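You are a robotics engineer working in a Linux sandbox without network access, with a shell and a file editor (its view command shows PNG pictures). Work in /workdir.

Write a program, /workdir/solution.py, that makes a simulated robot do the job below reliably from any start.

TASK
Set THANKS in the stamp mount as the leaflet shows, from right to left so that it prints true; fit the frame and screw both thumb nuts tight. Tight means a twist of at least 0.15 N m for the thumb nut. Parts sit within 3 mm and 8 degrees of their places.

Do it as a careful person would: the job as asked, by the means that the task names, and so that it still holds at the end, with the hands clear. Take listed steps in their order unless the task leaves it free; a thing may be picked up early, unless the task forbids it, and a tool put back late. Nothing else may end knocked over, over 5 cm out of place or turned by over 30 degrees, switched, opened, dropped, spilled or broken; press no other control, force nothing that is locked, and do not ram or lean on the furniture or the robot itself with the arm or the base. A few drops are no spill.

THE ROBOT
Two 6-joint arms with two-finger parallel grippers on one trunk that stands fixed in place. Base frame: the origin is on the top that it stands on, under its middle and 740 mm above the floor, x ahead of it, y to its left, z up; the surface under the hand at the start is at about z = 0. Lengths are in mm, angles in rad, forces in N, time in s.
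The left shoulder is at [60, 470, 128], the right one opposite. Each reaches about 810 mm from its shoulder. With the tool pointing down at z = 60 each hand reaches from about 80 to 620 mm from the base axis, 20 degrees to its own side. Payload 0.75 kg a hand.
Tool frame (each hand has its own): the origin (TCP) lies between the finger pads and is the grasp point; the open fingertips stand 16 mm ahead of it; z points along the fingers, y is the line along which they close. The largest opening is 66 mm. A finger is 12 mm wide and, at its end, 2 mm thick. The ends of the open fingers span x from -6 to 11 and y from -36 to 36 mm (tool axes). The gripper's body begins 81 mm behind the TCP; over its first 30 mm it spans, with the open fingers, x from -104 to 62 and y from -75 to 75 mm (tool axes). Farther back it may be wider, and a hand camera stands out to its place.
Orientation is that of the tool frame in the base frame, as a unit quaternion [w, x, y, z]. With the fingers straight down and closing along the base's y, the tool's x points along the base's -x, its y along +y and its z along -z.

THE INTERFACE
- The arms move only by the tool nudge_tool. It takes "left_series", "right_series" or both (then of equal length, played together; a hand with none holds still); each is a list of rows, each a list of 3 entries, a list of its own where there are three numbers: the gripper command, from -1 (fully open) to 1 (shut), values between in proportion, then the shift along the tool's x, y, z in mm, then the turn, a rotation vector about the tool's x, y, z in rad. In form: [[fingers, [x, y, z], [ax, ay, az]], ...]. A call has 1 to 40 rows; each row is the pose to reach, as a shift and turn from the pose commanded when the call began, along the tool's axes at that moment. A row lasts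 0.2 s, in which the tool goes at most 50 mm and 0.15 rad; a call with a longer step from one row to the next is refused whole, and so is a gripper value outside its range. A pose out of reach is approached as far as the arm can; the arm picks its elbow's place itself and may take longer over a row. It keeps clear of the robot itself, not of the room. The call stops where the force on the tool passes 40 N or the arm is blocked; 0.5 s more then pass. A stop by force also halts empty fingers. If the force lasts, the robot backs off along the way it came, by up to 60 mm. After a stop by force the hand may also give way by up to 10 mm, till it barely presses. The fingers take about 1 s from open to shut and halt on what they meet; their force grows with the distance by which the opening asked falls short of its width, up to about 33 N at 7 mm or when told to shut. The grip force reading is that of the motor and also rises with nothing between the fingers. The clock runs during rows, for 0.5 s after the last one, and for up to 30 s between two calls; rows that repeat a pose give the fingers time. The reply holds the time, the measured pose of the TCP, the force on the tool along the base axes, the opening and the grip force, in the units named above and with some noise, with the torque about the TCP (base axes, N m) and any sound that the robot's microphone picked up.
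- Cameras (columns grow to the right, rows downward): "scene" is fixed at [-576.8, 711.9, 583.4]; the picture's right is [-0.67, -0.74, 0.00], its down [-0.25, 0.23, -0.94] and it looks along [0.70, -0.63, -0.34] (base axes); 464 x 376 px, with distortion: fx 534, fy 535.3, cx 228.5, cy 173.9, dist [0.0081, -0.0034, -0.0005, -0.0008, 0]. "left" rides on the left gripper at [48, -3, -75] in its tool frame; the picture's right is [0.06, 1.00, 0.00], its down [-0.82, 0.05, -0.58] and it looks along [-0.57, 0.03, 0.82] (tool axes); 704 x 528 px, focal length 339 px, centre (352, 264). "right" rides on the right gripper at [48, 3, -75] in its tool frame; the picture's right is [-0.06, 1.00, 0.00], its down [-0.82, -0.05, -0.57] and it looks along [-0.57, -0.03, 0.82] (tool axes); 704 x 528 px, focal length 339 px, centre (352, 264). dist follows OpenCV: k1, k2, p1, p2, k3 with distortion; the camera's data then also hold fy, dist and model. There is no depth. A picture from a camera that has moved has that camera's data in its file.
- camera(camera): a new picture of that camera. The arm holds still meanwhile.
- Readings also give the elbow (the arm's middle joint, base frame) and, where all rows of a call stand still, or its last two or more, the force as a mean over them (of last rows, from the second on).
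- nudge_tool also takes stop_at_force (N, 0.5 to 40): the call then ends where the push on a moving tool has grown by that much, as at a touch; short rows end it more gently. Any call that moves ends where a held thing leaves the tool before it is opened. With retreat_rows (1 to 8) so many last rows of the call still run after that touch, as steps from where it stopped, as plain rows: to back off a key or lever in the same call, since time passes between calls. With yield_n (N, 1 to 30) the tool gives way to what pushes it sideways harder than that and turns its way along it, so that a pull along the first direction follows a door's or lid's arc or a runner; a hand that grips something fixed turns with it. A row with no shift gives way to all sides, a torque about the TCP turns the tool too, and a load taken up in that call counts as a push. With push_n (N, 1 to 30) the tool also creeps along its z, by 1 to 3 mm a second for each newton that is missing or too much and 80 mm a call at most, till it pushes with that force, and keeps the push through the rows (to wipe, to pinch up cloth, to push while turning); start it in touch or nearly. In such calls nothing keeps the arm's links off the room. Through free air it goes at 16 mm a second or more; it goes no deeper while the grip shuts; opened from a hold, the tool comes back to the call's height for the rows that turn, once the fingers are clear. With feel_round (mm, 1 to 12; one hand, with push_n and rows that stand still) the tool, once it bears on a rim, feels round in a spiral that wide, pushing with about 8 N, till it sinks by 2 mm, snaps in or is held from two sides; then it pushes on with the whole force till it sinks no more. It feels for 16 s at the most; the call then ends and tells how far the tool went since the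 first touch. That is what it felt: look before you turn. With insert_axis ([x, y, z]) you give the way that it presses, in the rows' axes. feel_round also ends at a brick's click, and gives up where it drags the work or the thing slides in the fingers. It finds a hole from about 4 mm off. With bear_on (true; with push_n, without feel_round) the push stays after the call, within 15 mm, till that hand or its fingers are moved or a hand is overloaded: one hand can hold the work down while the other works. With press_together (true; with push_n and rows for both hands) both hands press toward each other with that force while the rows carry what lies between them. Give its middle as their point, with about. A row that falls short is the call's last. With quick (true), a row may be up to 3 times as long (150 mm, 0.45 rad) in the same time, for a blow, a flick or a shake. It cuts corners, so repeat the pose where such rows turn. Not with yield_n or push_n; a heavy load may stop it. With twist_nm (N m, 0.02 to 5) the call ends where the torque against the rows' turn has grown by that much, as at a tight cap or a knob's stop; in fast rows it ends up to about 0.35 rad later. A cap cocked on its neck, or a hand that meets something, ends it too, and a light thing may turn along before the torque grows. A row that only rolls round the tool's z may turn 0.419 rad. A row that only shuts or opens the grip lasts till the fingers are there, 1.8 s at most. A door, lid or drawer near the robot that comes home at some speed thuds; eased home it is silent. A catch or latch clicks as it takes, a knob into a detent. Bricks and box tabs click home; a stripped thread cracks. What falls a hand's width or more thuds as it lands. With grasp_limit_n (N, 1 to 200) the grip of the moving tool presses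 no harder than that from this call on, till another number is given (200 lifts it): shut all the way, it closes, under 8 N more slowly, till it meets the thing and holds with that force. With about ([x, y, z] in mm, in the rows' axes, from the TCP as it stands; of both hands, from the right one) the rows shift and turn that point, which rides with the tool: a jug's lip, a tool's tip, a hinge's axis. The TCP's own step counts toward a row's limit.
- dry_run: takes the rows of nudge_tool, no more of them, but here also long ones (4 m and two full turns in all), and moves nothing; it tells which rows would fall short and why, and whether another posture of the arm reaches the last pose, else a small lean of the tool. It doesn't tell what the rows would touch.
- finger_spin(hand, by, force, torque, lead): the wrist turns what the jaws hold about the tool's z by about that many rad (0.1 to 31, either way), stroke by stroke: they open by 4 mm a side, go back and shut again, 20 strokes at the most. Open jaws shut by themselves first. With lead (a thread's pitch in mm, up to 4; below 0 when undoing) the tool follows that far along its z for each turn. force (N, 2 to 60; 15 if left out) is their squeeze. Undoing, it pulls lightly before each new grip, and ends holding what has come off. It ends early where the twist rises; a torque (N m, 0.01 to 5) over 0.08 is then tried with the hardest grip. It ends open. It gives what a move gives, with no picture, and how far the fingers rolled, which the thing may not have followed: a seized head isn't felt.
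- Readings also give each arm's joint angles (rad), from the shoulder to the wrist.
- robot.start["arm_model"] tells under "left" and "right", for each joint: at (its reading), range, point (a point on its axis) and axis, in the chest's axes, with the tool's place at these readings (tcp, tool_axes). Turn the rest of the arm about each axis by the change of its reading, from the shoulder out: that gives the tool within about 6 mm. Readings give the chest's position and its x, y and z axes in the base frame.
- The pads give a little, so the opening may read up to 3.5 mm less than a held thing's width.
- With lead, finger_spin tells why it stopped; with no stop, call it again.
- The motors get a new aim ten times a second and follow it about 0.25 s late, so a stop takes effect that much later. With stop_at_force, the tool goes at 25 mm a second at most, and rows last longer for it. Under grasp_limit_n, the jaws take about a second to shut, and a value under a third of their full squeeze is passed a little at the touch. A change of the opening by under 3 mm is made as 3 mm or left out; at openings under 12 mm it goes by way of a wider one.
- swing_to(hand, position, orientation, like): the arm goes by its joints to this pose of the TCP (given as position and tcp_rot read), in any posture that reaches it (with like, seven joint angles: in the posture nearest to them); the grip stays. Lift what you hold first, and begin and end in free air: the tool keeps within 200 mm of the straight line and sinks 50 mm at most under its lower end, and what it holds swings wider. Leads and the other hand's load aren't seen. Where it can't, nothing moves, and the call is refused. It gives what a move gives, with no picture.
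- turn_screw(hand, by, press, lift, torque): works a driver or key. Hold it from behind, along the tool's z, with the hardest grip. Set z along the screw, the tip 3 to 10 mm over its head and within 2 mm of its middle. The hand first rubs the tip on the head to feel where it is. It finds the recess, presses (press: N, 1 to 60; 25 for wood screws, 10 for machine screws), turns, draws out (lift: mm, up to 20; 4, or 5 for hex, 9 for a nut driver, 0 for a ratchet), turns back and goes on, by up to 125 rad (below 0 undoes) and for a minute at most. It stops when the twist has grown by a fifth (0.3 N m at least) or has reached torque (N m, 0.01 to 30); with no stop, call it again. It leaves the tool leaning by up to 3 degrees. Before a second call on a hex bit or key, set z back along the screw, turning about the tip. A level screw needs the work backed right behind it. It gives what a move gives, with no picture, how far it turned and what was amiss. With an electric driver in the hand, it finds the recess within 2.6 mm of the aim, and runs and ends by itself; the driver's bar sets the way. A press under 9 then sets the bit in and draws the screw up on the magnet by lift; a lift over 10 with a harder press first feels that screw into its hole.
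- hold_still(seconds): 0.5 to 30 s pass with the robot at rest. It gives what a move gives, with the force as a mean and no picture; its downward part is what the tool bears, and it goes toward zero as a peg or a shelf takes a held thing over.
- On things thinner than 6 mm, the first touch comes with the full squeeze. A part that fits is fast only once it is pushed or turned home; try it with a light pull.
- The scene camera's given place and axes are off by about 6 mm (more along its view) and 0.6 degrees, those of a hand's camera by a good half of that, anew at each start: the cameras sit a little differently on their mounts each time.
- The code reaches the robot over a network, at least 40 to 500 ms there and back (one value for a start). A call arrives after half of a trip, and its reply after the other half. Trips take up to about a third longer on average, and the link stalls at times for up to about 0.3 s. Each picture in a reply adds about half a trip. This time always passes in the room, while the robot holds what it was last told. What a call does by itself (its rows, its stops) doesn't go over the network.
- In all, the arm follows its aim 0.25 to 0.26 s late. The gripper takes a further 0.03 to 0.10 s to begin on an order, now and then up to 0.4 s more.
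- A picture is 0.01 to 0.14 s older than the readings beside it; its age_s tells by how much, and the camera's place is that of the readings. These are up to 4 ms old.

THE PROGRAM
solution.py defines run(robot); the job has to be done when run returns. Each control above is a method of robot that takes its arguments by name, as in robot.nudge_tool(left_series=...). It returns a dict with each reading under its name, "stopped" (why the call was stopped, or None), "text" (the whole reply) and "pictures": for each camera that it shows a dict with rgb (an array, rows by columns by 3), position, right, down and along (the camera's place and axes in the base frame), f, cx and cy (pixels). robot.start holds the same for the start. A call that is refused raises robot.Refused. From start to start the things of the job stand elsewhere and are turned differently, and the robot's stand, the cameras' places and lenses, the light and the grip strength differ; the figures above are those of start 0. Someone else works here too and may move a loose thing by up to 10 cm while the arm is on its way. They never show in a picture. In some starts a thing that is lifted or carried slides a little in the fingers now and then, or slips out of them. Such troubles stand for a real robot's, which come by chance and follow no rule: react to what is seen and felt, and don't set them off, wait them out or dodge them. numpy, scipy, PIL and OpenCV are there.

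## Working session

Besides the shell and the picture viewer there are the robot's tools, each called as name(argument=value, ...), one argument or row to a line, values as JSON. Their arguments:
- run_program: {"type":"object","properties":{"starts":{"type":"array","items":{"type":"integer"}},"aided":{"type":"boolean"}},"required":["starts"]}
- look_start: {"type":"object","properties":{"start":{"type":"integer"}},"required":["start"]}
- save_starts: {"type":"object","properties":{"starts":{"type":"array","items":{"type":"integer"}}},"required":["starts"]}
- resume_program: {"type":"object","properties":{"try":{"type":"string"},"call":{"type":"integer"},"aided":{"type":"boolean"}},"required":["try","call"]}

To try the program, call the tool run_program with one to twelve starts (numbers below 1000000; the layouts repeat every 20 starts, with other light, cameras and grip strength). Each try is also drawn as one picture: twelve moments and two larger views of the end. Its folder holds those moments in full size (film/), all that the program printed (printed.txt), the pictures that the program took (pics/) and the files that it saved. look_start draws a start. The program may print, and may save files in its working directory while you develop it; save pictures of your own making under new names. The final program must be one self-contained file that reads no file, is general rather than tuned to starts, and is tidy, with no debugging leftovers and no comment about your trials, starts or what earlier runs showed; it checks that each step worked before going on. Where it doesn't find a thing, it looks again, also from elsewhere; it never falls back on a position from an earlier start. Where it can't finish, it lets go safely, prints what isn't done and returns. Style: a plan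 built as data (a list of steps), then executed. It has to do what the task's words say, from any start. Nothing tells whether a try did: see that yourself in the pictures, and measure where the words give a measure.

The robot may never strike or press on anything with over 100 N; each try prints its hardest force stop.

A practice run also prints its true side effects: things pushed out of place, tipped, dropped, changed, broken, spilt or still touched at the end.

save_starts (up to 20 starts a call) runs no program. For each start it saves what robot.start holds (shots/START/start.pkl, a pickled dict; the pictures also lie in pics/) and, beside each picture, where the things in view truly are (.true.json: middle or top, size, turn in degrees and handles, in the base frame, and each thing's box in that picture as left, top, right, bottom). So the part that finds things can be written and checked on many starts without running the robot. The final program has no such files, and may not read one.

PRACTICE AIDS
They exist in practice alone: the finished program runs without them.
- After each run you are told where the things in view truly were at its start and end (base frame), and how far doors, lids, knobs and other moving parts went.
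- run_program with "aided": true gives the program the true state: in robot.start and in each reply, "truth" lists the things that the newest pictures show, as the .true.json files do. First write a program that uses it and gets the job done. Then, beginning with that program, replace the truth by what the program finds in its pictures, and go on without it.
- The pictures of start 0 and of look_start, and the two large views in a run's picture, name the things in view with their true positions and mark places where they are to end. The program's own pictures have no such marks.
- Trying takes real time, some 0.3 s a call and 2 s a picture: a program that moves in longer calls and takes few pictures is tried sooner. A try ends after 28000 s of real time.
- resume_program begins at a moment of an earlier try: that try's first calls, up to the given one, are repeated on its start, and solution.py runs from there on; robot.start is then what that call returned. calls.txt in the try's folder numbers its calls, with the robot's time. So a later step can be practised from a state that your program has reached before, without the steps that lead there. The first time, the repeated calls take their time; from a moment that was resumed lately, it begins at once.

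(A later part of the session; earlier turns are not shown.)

run_program(
  starts=[600,601,603,604,605,607,608,612,614,617],
  aided=true,
)

```text
start 600: the program ran to its end; ended at 0 s after 0 calls; force stops 0; side effects: none; picture: runs/032_start600/film.png
truly, at the start (base frame, mm): letter t block middle [159.0, -1.0, 14.0], turned 92.0 degrees; letter h block middle [392.0, 15.0, 14.0], turned 175.0 degrees; letter a block middle [437.0, 14.0, 14.0], turned 64.0 degrees; letter n block middle [452.0, -166.0, 14.0], turned 43.0 degrees; letter k block middle [319.0, 167.0, 14.0], turned 24.0 degrees; letter s block middle [248.0, 73.0, 14.0], turned -71.0 degrees; metal frame middle [237.0, -70.0, 14.0], turned -90.0 degrees; thumb nut middle [433.0, -49.0, 6.0], turned 167.0 degrees; thumb nut middle [398.0, -317.0, 6.0], turned -98.0 degrees; letter o block middle [439.0, 60.0, 14.0], turned -94.0 degrees; letter u block middle [435.0, -96.0, 14.0], turned -87.0 degrees; stamp mount middle [335.0, -70.0, 20.0], turned -90.0 degrees; frame rest middle [237.0, -70.0, 6.0], turned -90.0 degrees; leaflet middle [616.0, -20.0, 133.0], turned -89.0 degrees; wooden rod middle [238.0, 436.0, 20.0], turned 90.0 degrees; rod rest middle [238.0, 433.0, 11.0], turned -90.0 degrees
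truly, at the end (base frame, mm): letter t block middle [159.0, -1.0, 14.0], turned 92.0 degrees; letter h block middle [392.0, 15.0, 14.0], turned 175.0 degrees; letter a block middle [437.0, 14.0, 14.0], turned 64.0 degrees; letter n block middle [452.0, -166.0, 14.0], turned 43.0 degrees; letter k block middle [319.0, 167.0, 14.0], turned 24.0 degrees; letter s block middle [248.0, 73.0, 14.0], turned -71.0 degrees; metal frame middle [237.0, -70.0, 14.0], turned -90.0 degrees; thumb nut middle [433.0, -49.0, 6.0], turned 167.0 degrees; thumb nut middle [398.0, -317.0, 6.0], turned -98.0 degrees; letter o block middle [439.0, 60.0, 14.0], turned -94.0 degrees; letter u block middle [435.0, -96.0, 14.0], turned -87.0 degrees; stamp mount middle [335.0, -70.0, 20.0], turned -90.0 degrees; frame rest middle [237.0, -70.0, 6.0], turned -90.0 degrees; leaflet middle [616.0, -20.0, 133.0], turned -89.0 degrees; wooden rod middle [238.0, 436.0, 20.0], turned 90.0 degrees; rod rest middle [238.0, 433.0, 11.0], turned -90.0 degrees
~~~~~~~~~~^^^^^^^^^^^^^^^^^^^^^^^^^^^^^^^^^^^^^^^^^^^^^^^^^^^^^^^^^^^^^^^^^^^^^^^^^^^^^
_pickle.PicklingError: Can't pickle <function <lambda> at 0x7ffb7da47b00>: import of module '<run_path>' failed

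start 601: the program ran to its end; ended at 0 s after 0 calls; force stops 0; side effects: none; picture: runs/032_start601/film.png
truly, at the start (base frame, mm): letter t block middle [387.0, -154.0, 14.0], turned -12.0 degrees; letter h block middle [97.0, -214.0, 14.0], turned -45.0 degrees; letter a block middle [414.0, -37.0, 14.0], turned -71.0 degrees; letter n block middle [251.0, -335.0, 14.0], turned -157.0 degrees; letter k block middle [378.0, 164.0, 14.0], turned -23.0 degrees; letter s block middle [86.0, 2.0, 14.0], turned -49.0 degrees; metal frame middle [185.0, -86.0, 14.0], turned -88.0 degrees; thumb nut middle [164.0, 128.0, 6.0], turned 116.0 degrees; thumb nut middle [195.0, 67.0, 6.0], turned -17.0 degrees; letter u block middle [385.0, -96.0, 14.0], turned -87.0 degrees; stamp mount middle [285.0, -70.0, 20.0], turned -90.0 degrees; letter o block middle [389.0, 60.0, 14.0], turned -94.0 degrees; frame rest middle [185.0, -86.0, 6.0], turned -88.0 degrees; leaflet middle [573.0, -132.0, 133.0], turned -90.0 degrees; yellow ribbon spool middle [392.0, 436.0, 42.0], turned 0.0 degrees
truly, at the end (base frame, mm): letter t block middle [387.0, -154.0, 14.0], turned -12.0 degrees; letter h block middle [97.0, -214.0, 14.0], turned -45.0 degrees; letter a block middle [414.0, -37.0, 14.0], turned -71.0 degrees; letter n block middle [251.0, -335.0, 14.0], turned -157.0 degrees; letter k block middle [378.0, 164.0, 14.0], turned -23.0 degrees; letter s block middle [86.0, 2.0, 14.0], turned -49.0 degrees; metal frame middle [185.0, -86.0, 14.0], turned -88.0 degrees; thumb nut middle [164.0, 128.0, 6.0], turned 116.0 degrees; thumb nut middle [195.0, 67.0, 6.0], turned -17.0 degrees; letter u block middle [385.0, -96.0, 14.0], turned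 -87.0 degrees; stamp mount middle [285.0, -70.0, 20.0], turned -90.0 degrees; letter o block middle [389.0, 60.0, 14.0], turned -94.0 degrees; frame rest middle [185.0, -86.0, 6.0], turned -88.0 degrees; leaflet middle [573.0, -132.0, 133.0], turned -90.0 degrees; yellow ribbon spool middle [392.0, 436.0, 42.0], turned 0.0 degrees
~~~~~~~~~~^^^^^^^^^^^^^^^^^^^^^^^^^^^^^^^^^^^^^^^^^^^^^^^^^^^^^^^^^^^^^^^^^^^^^^^^^^^^^
_pickle.PicklingError: Can't pickle <function <lambda> at 0x7fd94e0e3b00>: import of module '<run_path>' failed

start 603: the program ran to its end; ended at 0 s after 0 calls; force stops 0; side effects: none; picture: runs/032_start603/film.png
truly, at the start (base frame, mm): letter t block middle [249.0, 147.0, 14.0], turned 49.0 degrees; letter h block middle [286.0, -309.0, 14.0], turned 45.0 degrees; letter a block middle [443.0, -146.0, 14.0], turned -134.0 degrees; letter n block middle [387.0, -350.0, 14.0], turned 82.0 degrees; letter k block middle [394.0, 3.0, 14.0], turned 159.0 degrees; letter s block middle [237.0, -225.0, 14.0], turned -171.0 degrees; metal frame middle [237.0, -70.0, 14.0], turned -90.0 degrees; thumb nut middle [159.0, 9.0, 6.0], turned 86.0 degrees; thumb nut middle [337.0, -263.0, 6.0], turned 27.0 degrees; letter o block middle [439.0, 60.0, 14.0], turned -94.0 degrees; letter u block middle [435.0, -96.0, 14.0], turned -87.0 degrees; stamp mount middle [335.0, -70.0, 20.0], turned -90.0 degrees; frame rest middle [237.0, -70.0, 6.0], turned -90.0 degrees; leaflet middle [602.0, -64.0, 133.0], turned -96.0 degrees
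truly, at the end (base frame, mm): letter t block middle [249.0, 147.0, 14.0], turned 49.0 degrees; letter h block middle [286.0, -309.0, 14.0], turned 45.0 degrees; letter a block middle [443.0, -146.0, 14.0], turned -134.0 degrees; letter n block middle [387.0, -350.0, 14.0], turned 82.0 degrees; letter k block middle [394.0, 3.0, 14.0], turned 159.0 degrees; letter s block middle [237.0, -225.0, 14.0], turned -171.0 degrees; metal frame middle [237.0, -70.0, 14.0], turned -90.0 degrees; thumb nut middle [159.0, 9.0, 6.0], turned 86.0 degrees; thumb nut middle [337.0, -263.0, 6.0], turned 27.0 degrees; letter o block middle [439.0, 60.0, 14.0], turned -94.0 degrees; letter u block middle [435.0, -96.0, 14.0], turned -87.0 degrees; stamp mount middle [335.0, -70.0, 20.0], turned -90.0 degrees; frame rest middle [237.0, -70.0, 6.0], turned -90.0 degrees; leaflet middle [602.0, -64.0, 133.0], turned -96.0 degrees
~~~~~~~~~~^^^^^^^^^^^^^^^^^^^^^^^^^^^^^^^^^^^^^^^^^^^^^^^^^^^^^^^^^^^^^^^^^^^^^^^^^^^^^
_pickle.PicklingError: Can't pickle <function <lambda> at 0x7efdd2953b00>: import of module '<run_path>' failed

start 604: the program ran to its end; ended at 0 s after 0 calls; force stops 0; side effects: none; picture: runs/032_start604/film.png
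truly, at the start (base frame, mm): letter t block middle [152.0, -215.0, 14.0], turned 7.0 degrees; letter h block middle [439.0, -149.0, 14.0], turned -151.0 degrees; letter a block middle [419.0, -210.0, 14.0], turned -41.0 degrees; letter n block middle [468.0, -50.0, 14.0], turned -169.0 degrees; letter k block middle [259.0, -196.0, 14.0], turned -130.0 degrees; letter s block middle [466.0, 10.0, 14.0], turned -140.0 degrees; metal frame middle [248.0, 37.0, 14.0], turned -97.0 degrees; thumb nut middle [279.0, 246.0, 6.0], turned 130.0 degrees; thumb nut middle [472.0, -258.0, 6.0], turned 174.0 degrees; red ribbon spool middle [442.0, 488.0, 42.0], turned 0.0 degrees; yellow ribbon spool middle [442.0, 436.0, 42.0], turned 0.0 degrees; blue ribbon spool middle [442.0, 540.0, 42.0], turned 0.0 degrees; green ribbon spool middle [442.0, 592.0, 42.0], turned 0.0 degrees; dispenser cradle middle [335.0, 540.0, 29.0], turned -90.0 degrees; spool rest middle [442.0, 540.0, 18.0], turned -90.0 degrees; orange ribbon spool middle [442.0, 644.0, 42.0], turned 0.0 degrees
truly, at the end (base frame, mm): letter t block middle [152.0, -215.0, 14.0], turned 7.0 degrees; letter h block middle [439.0, -149.0, 14.0], turned -151.0 degrees; letter a block middle [419.0, -210.0, 14.0], turned -41.0 degrees; letter n block middle [468.0, -50.0, 14.0], turned -169.0 degrees; letter k block middle [259.0, -196.0, 14.0], turned -130.0 degrees; letter s block middle [466.0, 10.0, 14.0], turned -140.0 degrees; metal frame middle [248.0, 37.0, 14.0], turned -97.0 degrees; thumb nut middle [279.0, 246.0, 6.0], turned 130.0 degrees; thumb nut middle [472.0, -258.0, 6.0], turned 174.0 degrees; red ribbon spool middle [442.0, 488.0, 42.0], turned 0.0 degrees; yellow ribbon spool middle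 [442.0, 436.0, 42.0], turned 0.0 degrees; blue ribbon spool middle [442.0, 540.0, 42.0], turned 0.0 degrees; green ribbon spool middle [442.0, 592.0, 42.0], turned 0.0 degrees; dispenser cradle middle [335.0, 540.0, 29.0], turned -90.0 degrees; spool rest middle [442.0, 540.0, 18.0], turned -90.0 degrees; orange ribbon spool middle [442.0, 644.0, 42.0], turned 0.0 degrees
~~~~~~~~~~^^^^^^^^^^^^^^^^^^^^^^^^^^^^^^^^^^^^^^^^^^^^^^^^^^^^^^^^^^^^^^^^^^^^^^^^^^^^^
_pickle.PicklingError: Can't pickle <function <lambda> at 0x7f7b7a497b00>: import of module '<run_path>' failed

start 605: the program ran to its end; ended at 0 s after 0 calls; force stops 0; side effects: none; picture: runs/032_start605/film.png
truly, at the start (base frame, mm): letter t block middle [386.0, -220.0, 14.0], turned 168.0 degrees; letter h block middle [114.0, -263.0, 14.0], turned 47.0 degrees; letter a block middle [323.0, 102.0, 14.0], turned -115.0 degrees; letter n block middle [380.0, -390.0, 14.0], turned -131.0 degrees; letter k block middle [362.0, 173.0, 14.0], turned -25.0 degrees; letter s block middle [181.0, -356.0, 14.0], turned 85.0 degrees; metal frame middle [191.0, -96.0, 14.0], turned -92.0 degrees; thumb nut middle [126.0, -79.0, 6.0], turned 127.0 degrees; thumb nut middle [266.0, -311.0, 6.0], turned 53.0 degrees; letter o block middle [389.0, 10.0, 14.0], turned -94.0 degrees; stamp mount middle [285.0, -120.0, 20.0], turned -90.0 degrees; letter u block middle [385.0, -146.0, 14.0], turned -87.0 degrees; leaflet middle [535.0, -140.0, 133.0], turned -89.0 degrees; frame rest middle [191.0, -96.0, 6.0], turned -92.0 degrees; yellow ribbon spool middle [392.0, 386.0, 42.0], turned 0.0 degrees; wooden rod middle [188.0, 386.0, 20.0], turned 90.0 degrees
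truly, at the end (base frame, mm): letter t block middle [386.0, -220.0, 14.0], turned 168.0 degrees; letter h block middle [114.0, -263.0, 14.0], turned 47.0 degrees; letter a block middle [323.0, 102.0, 14.0], turned -115.0 degrees; letter n block middle [380.0, -390.0, 14.0], turned -131.0 degrees; letter k block middle [362.0, 173.0, 14.0], turned -25.0 degrees; letter s block middle [181.0, -356.0, 14.0], turned 85.0 degrees; metal frame middle [191.0, -96.0, 14.0], turned -92.0 degrees; thumb nut middle [126.0, -79.0, 6.0], turned 127.0 degrees; thumb nut middle [266.0, -311.0, 6.0], turned 53.0 degrees; letter o block middle [389.0, 10.0, 14.0], turned -94.0 degrees; stamp mount middle [285.0, -120.0, 20.0], turned -90.0 degrees; letter u block middle [385.0, -146.0, 14.0], turned -87.0 degrees; leaflet middle [535.0, -140.0, 133.0], turned -89.0 degrees; frame rest middle [191.0, -96.0, 6.0], turned -92.0 degrees; yellow ribbon spool middle [392.0, 386.0, 42.0], turned 0.0 degrees; wooden rod middle [188.0, 386.0, 20.0], turned 90.0 degrees
~~~~~~~~~~^^^^^^^^^^^^^^^^^^^^^^^^^^^^^^^^^^^^^^^^^^^^^^^^^^^^^^^^^^^^^^^^^^^^^^^^^^^^^
_pickle.PicklingError: Can't pickle <function <lambda> at 0x7fd8b265bb00>: import of module '<run_path>' failed

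start 607: the program ran to its end; ended at 0 s after 0 calls; force stops 0; side effects: none; picture: runs/032_start607/film.png
truly, at the start (base frame, mm): letter t block middle [421.0, 111.0, 14.0], turned -15.0 degrees; letter h block middle [404.0, -290.0, 14.0], turned -138.0 degrees; letter a block middle [283.0, 106.0, 14.0], turned 169.0 degrees; letter n block middle [541.0, -308.0, 14.0], turned -50.0 degrees; letter k block middle [385.0, -66.0, 14.0], turned -2.0 degrees; letter s block middle [405.0, -13.0, 14.0], turned 7.0 degrees; metal frame middle [200.0, -55.0, 14.0], turned -112.0 degrees; thumb nut middle [466.0, -10.0, 6.0], turned 138.0 degrees; thumb nut middle [326.0, -269.0, 6.0], turned 19.0 degrees; stamp mount middle [335.0, -70.0, 20.0], turned -90.0 degrees; letter o block middle [439.0, 60.0, 14.0], turned -94.0 degrees; letter u block middle [435.0, -96.0, 14.0], turned -87.0 degrees; frame rest middle [200.0, -55.0, 6.0], turned -112.0 degrees; leaflet middle [620.0, -46.0, 133.0], turned -92.0 degrees; wooden rod middle [238.0, 436.0, 20.0], turned 90.0 degrees; yellow ribbon spool middle [442.0, 436.0, 42.0], turned 0.0 degrees
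truly, at the end (base frame, mm): letter t block middle [421.0, 111.0, 14.0], turned -15.0 degrees; letter h block middle [404.0, -290.0, 14.0], turned -138.0 degrees; letter a block middle [283.0, 106.0, 14.0], turned 169.0 degrees; letter n block middle [541.0, -308.0, 14.0], turned -50.0 degrees; letter k block middle [385.0, -66.0, 14.0], turned -2.0 degrees; letter s block middle [405.0, -13.0, 14.0], turned 7.0 degrees; metal frame middle [200.0, -55.0, 14.0], turned -112.0 degrees; thumb nut middle [466.0, -10.0, 6.0], turned 138.0 degrees; thumb nut middle [326.0, -269.0, 6.0], turned 19.0 degrees; stamp mount middle [335.0, -70.0, 20.0], turned -90.0 degrees; letter o block middle [439.0, 60.0, 14.0], turned -94.0 degrees; letter u block middle [435.0, -96.0, 14.0], turned -87.0 degrees; frame rest middle [200.0, -55.0, 6.0], turned -112.0 degrees; leaflet middle [620.0, -46.0, 133.0], turned -92.0 degrees; wooden rod middle [238.0, 436.0, 20.0], turned 90.0 degrees; yellow ribbon spool middle [442.0, 436.0, 42.0], turned 0.0 degrees
~~~~~~~~~~^^^^^^^^^^^^^^^^^^^^^^^^^^^^^^^^^^^^^^^^^^^^^^^^^^^^^^^^^^^^^^^^^^^^^^^^^^^^^
_pickle.PicklingError: Can't pickle <function <lambda> at 0x7f4063c9bb00>: import of module '<run_path>' failed

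start 608: the program ran to its end; ended at 0 s after 0 calls; force stops 0; side effects: none; picture: runs/032_start608/film.png
truly, at the start (base frame, mm): letter t block middle [97.0, -237.0, 14.0], turned 42.0 degrees; letter h block middle [477.0, -344.0, 14.0], turned 96.0 degrees; letter a block middle [253.0, 62.0, 14.0], turned 20.0 degrees; letter n block middle [151.0, -349.0, 14.0], turned 124.0 degrees; letter k block middle [366.0, -76.0, 14.0], turned 159.0 degrees; letter s block middle [282.0, -325.0, 14.0], turned -29.0 degrees; metal frame middle [176.0, -133.0, 14.0], turned -92.0 degrees; thumb nut middle [398.0, -346.0, 6.0], turned 121.0 degrees; blue ribbon spool middle [392.0, 490.0, 42.0], turned 0.0 degrees; red ribbon spool middle [392.0, 438.0, 42.0], turned 0.0 degrees; green ribbon spool middle [392.0, 542.0, 42.0], turned 0.0 degrees; yellow ribbon spool middle [392.0, 386.0, 42.0], turned 0.0 degrees; leaflet middle [569.0, 490.0, 133.0], turned -90.0 degrees; spool rest middle [392.0, 490.0, 18.0], turned -90.0 degrees; orange ribbon spool middle [392.0, 594.0, 42.0], turned 0.0 degrees; dispenser cradle middle [285.0, 490.0, 29.0], turned -90.0 degrees
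truly, at the end (base frame, mm): letter t block middle [97.0, -237.0, 14.0], turned 42.0 degrees; letter h block middle [477.0, -344.0, 14.0], turned 96.0 degrees; letter a block middle [253.0, 62.0, 14.0], turned 20.0 degrees; letter n block middle [151.0, -349.0, 14.0], turned 124.0 degrees; letter k block middle [366.0, -76.0, 14.0], turned 159.0 degrees; letter s block middle [282.0, -325.0, 14.0], turned -29.0 degrees; metal frame middle [176.0, -133.0, 14.0], turned -92.0 degrees; thumb nut middle [398.0, -346.0, 6.0], turned 121.0 degrees; blue ribbon spool middle [392.0, 490.0, 42.0], turned 0.0 degrees; red ribbon spool middle [392.0, 438.0, 42.0], turned 0.0 degrees; green ribbon spool middle [392.0, 542.0, 42.0], turned 0.0 degrees; yellow ribbon spool middle [392.0, 386.0, 42.0], turned 0.0 degrees; leaflet middle [569.0, 490.0, 133.0], turned -90.0 degrees; spool rest middle [392.0, 490.0, 18.0], turned -90.0 degrees; orange ribbon spool middle [392.0, 594.0, 42.0], turned 0.0 degrees; dispenser cradle middle [285.0, 490.0, 29.0], turned -90.0 degrees
~~~~~~~~~~^^^^^^^^^^^^^^^^^^^^^^^^^^^^^^^^^^^^^^^^^^^^^^^^^^^^^^^^^^^^^^^^^^^^^^^^^^^^^
_pickle.PicklingError: Can't pickle <function <lambda> at 0x7f856129bb00>: import of module '<run_path>' failed

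start 612: the program ran to its end; ended at 0 s after 0 calls; force stops 0; side effects: none; picture: runs/032_start612/film.png
truly, at the start (base frame, mm): letter t block middle [359.0, 3.0, 14.0], turned 98.0 degrees; letter h block middle [388.0, 51.0, 14.0], turned -136.0 degrees; letter a block middle [439.0, 82.0, 14.0], turned 141.0 degrees; letter n block middle [245.0, -367.0, 14.0], turned -62.0 degrees; letter k block middle [387.0, -99.0, 14.0], turned -149.0 degrees; letter s block middle [403.0, -328.0, 14.0], turned -74.0 degrees; metal frame middle [153.0, -144.0, 14.0], turned -115.0 degrees; thumb nut middle [272.0, 53.0, 6.0], turned 164.0 degrees; thumb nut middle [335.0, -436.0, 6.0], turned 108.0 degrees; letter o block middle [389.0, -40.0, 14.0], turned -94.0 degrees; letter u block middle [385.0, -196.0, 14.0], turned -87.0 degrees; stamp mount middle [285.0, -170.0, 20.0], turned -90.0 degrees; leaflet middle [575.0, -215.0, 133.0], turned -88.0 degrees; frame rest middle [153.0, -144.0, 6.0], turned -115.0 degrees; wooden rod middle [188.0, 336.0, 20.0], turned 90.0 degrees; yellow ribbon spool middle [392.0, 336.0, 42.0], turned 0.0 degrees
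truly, at the end (base frame, mm): letter t block middle [359.0, 3.0, 14.0], turned 98.0 degrees; letter h block middle [388.0, 51.0, 14.0], turned -136.0 degrees; letter a block middle [439.0, 82.0, 14.0], turned 141.0 degrees; letter n block middle [245.0, -367.0, 14.0], turned -62.0 degrees; letter k block middle [387.0, -99.0, 14.0], turned -149.0 degrees; letter s block middle [403.0, -328.0, 14.0], turned -74.0 degrees; metal frame middle [153.0, -144.0, 14.0], turned -115.0 degrees; thumb nut middle [272.0, 53.0, 6.0], turned 164.0 degrees; thumb nut middle [335.0, -436.0, 6.0], turned 108.0 degrees; letter o block middle [389.0, -40.0, 14.0], turned -94.0 degrees; letter u block middle [385.0, -196.0, 14.0], turned -87.0 degrees; stamp mount middle [285.0, -170.0, 20.0], turned -90.0 degrees; leaflet middle [575.0, -215.0, 133.0], turned -88.0 degrees; frame rest middle [153.0, -144.0, 6.0], turned -115.0 degrees; wooden rod middle [188.0, 336.0, 20.0], turned 90.0 degrees; yellow ribbon spool middle [392.0, 336.0, 42.0], turned 0.0 degrees
~~~~~~~~~~^^^^^^^^^^^^^^^^^^^^^^^^^^^^^^^^^^^^^^^^^^^^^^^^^^^^^^^^^^^^^^^^^^^^^^^^^^^^^
_pickle.PicklingError: Can't pickle <function <lambda> at 0x7ff984647b00>: import of module '<run_path>' failed

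start 614: the program ran to its end; ended at 0 s after 0 calls; force stops 0; side effects: none; picture: runs/032_start614/film.png
truly, at the start (base frame, mm): letter t block middle [294.0, 119.0, 14.0], turned 31.0 degrees; letter h block middle [199.0, -342.0, 14.0], turned -161.0 degrees; letter a block middle [442.0, -22.0, 14.0], turned -178.0 degrees; letter n block middle [159.0, -193.0, 14.0], turned 60.0 degrees; letter k block middle [336.0, -304.0, 14.0], turned -124.0 degrees; letter s block middle [392.0, -117.0, 14.0], turned -8.0 degrees; metal frame middle [228.0, -139.0, 14.0], turned -89.0 degrees; thumb nut middle [152.0, -62.0, 6.0], turned -110.0 degrees; thumb nut middle [426.0, -261.0, 6.0], turned 3.0 degrees; letter o block middle [439.0, 60.0, 14.0], turned -94.0 degrees; stamp mount middle [335.0, -70.0, 20.0], turned -90.0 degrees; letter u block middle [435.0, -96.0, 14.0], turned -87.0 degrees; frame rest middle [228.0, -139.0, 6.0], turned -89.0 degrees; leaflet middle [601.0, -120.0, 133.0], turned -87.0 degrees; wooden rod middle [238.0, 436.0, 20.0], turned 90.0 degrees; yellow ribbon spool middle [442.0, 436.0, 42.0], turned 0.0 degrees
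truly, at the end (base frame, mm): letter t block middle [294.0, 119.0, 14.0], turned 31.0 degrees; letter h block middle [199.0, -342.0, 14.0], turned -161.0 degrees; letter a block middle [442.0, -22.0, 14.0], turned -178.0 degrees; letter n block middle [159.0, -193.0, 14.0], turned 60.0 degrees; letter k block middle [336.0, -304.0, 14.0], turned -124.0 degrees; letter s block middle [392.0, -117.0, 14.0], turned -8.0 degrees; metal frame middle [228.0, -139.0, 14.0], turned -89.0 degrees; thumb nut middle [152.0, -62.0, 6.0], turned -110.0 degrees; thumb nut middle [426.0, -261.0, 6.0], turned 3.0 degrees; letter o block middle [439.0, 60.0, 14.0], turned -94.0 degrees; stamp mount middle [335.0, -70.0, 20.0], turned -90.0 degrees; letter u block middle [435.0, -96.0, 14.0], turned -87.0 degrees; frame rest middle [228.0, -139.0, 6.0], turned -89.0 degrees; leaflet middle [601.0, -120.0, 133.0], turned -87.0 degrees; wooden rod middle [238.0, 436.0, 20.0], turned 90.0 degrees; yellow ribbon spool middle [442.0, 436.0, 42.0], turned 0.0 degrees
~~~~~~~~~~^^^^^^^^^^^^^^^^^^^^^^^^^^^^^^^^^^^^^^^^^^^^^^^^^^^^^^^^^^^^^^^^^^^^^^^^^^^^^
_pickle.PicklingError: Can't pickle <function <lambda> at 0x7f5bd06afb00>: import of module '<run_path>' failed

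start 617: the program ran to its end; ended at 0 s after 0 calls; force stops 0; side effects: none; picture: runs/032_start617/film.png
truly, at the start (base frame, mm): letter t block middle [273.0, 40.0, 14.0], turned -69.0 degrees; letter h block middle [438.0, -145.0, 14.0], turned 23.0 degrees; letter a block middle [411.0, -252.0, 14.0], turned -2.0 degrees; letter n block middle [165.0, -185.0, 14.0], turned -30.0 degrees; letter k block middle [351.0, -336.0, 14.0], turned -98.0 degrees; letter s block middle [433.0, -88.0, 14.0], turned 114.0 degrees; metal frame middle [245.0, -132.0, 14.0], turned -88.0 degrees; thumb nut middle [411.0, 28.0, 6.0], turned -103.0 degrees; thumb nut middle [458.0, -302.0, 6.0], turned 23.0 degrees; frame rest middle [245.0, -132.0, 6.0], turned -88.0 degrees; letter o block middle [439.0, -40.0, 14.0], turned -94.0 degrees; stamp mount middle [335.0, -170.0, 20.0], turned -90.0 degrees; letter u block middle [435.0, -196.0, 14.0], turned -87.0 degrees; leaflet middle [608.0, -163.0, 133.0], turned -94.0 degrees; rod rest middle [238.0, 333.0, 11.0], turned -90.0 degrees
truly, at the end (base frame, mm): letter t block middle [273.0, 40.0, 14.0], turned -69.0 degrees; letter h block middle [438.0, -145.0, 14.0], turned 23.0 degrees; letter a block middle [411.0, -252.0, 14.0], turned -2.0 degrees; letter n block middle [165.0, -185.0, 14.0], turned -30.0 degrees; letter k block middle [351.0, -336.0, 14.0], turned -98.0 degrees; letter s block middle [433.0, -88.0, 14.0], turned 114.0 degrees; metal frame middle [245.0, -132.0, 14.0], turned -88.0 degrees; thumb nut middle [411.0, 28.0, 6.0], turned -103.0 degrees; thumb nut middle [458.0, -302.0, 6.0], turned 23.0 degrees; frame rest middle [245.0, -132.0, 6.0], turned -88.0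 degrees; letter o block middle [439.0, -40.0, 14.0], turned -94.0 degrees; stamp mount middle [335.0, -170.0, 20.0], turned -90.0 degrees; letter u block middle [435.0, -196.0, 14.0], turned -87.0 degrees; leaflet middle [608.0, -163.0, 133.0], turned -94.0 degrees; rod rest middle [238.0, 333.0, 11.0], turned -90.0 degrees
~~~~~~~~~~^^^^^^^^^^^^^^^^^^^^^^^^^^^^^^^^^^^^^^^^^^^^^^^^^^^^^^^^^^^^^^^^^^^^^^^^^^^^^
_pickle.PicklingError: Can't pickle <function <lambda> at 0x7f68d1c9bb00>: import of module '<run_path>' failed
```

```bash
cd /workdir && ls && ls src dev && wc -l src/* && cat dev/x_dropframe.py
```

```text
dev
pics
runs
shots
solution.py
src
start0
dev:
aim.py
an3.py
ba0.py
ba1.py
ba2.py
ba3.py
ba4.py
base.py
base2.py
blk.pkl
brief.py
build.py
dims.py
ed.py
edge.py
fing.py
fing2.py
hid.py
hid0.pkl
hid2.py
joints.py
joints2.py
joints3.py
joints4.py
joints5.py
kin.py
layouts.py
letters0.py
letters1.py
lib.py
lint.py
m1.png
m2.png
m_left.png
m_right.png
m_scene.png
mont.py
offline.py
pic.py
prof.py
shapefit.py
t_col.py
t_fallen.py
t_flip.py
t_held.py
t_leaf.py
t_lie.py
t_mount.py
t_plan.py
t_retest.py
t_sight.py
t_sm.py
t_stock.py
t_v2.py
t_views.py
trace.py
tri.py
x_drop.py
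x_dropframe.py
x_dry.py
x_fric.py
x_retest.py
x_spin.py
x_survey.py

src:
a_geom.py
b_shapes.py
c_sight.py
d_hand.py
e_find.py
f_calibrate.py
g_bench.py
h_plan.py
i_carry.py
j_fit.py
z_run.py
   96 src/a_geom.py
  154 src/b_shapes.py
  151 src/c_sight.py
  220 src/d_hand.py
  122 src/e_find.py
  154 src/f_calibrate.py
  160 src/g_bench.py
  162 src/h_plan.py
  208 src/i_carry.py
  283 src/j_fit.py
   14 src/z_run.py
 1724 total
# practice only: lets go of the frame on its way, then (ONLY_LOOK) takes the close looks and ends
ONLY_LOOK = True
rng = np.random.default_rng(int(abs(TRACE.start['left_position'][0] * 1000 + TRACE.start['right_position'][1] * 77)))
due = {'frame': rng.choice([1, 2], p=[.8, .2])}
plain = Hand.play
def play(self, steps, **options):
    load = job.load
    if load and load.hand is self and load.name in due and len(steps) >= 3:
        due[load.name] -= 1
        if due[load.name] < 0:
            del due[load.name]
            k = len(steps) - 1 if len(steps) < 5 else int(rng.integers(3, len(steps)))
            g = 1 - 2 * (self.opening + 8) / WIDEST
            series = [[self.grip if i < k - 2 else g, s[:3].tolist(), s[3:].tolist()] for i, s in enumerate(steps[:k + 1])]
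            self.read(self.robot.nudge_tool(**{self.name + '_series': series}))
            self.aim, self.aim_known = self.command_for(self.joints, 0), False
            self.set_jaws(0)
            self.robot.camera(camera=self.name)
            note('DROPPED', k, len(steps), load.name, load.place, truth(load.name))
            raise Trouble('let go on purpose')
    return plain(self, steps, **options)
Hand.play = play
if ONLY_LOOK:
    job.clear = lambda: None
    job.execute(PLAN[:8]); del job.clear
    if not job.attempt(job.fit, 'frame'):
        point = job.load.place[:3, 3] * (1, 1, 0)
        job.attempt(job.recover); job.fitted.pop('frame', None); job.lose('frame', pose(point))
        checkpoint(job, ('looking',))
        for hand, goal in job.lookouts('frame', point):
            job.travel(hand, goal, opening=WIDEST); hand.look(); note('LOOKOUT', truth('frame'))
else:
    job.execute(PLAN[:9] + [('check', *WORD, 'frame')])
```

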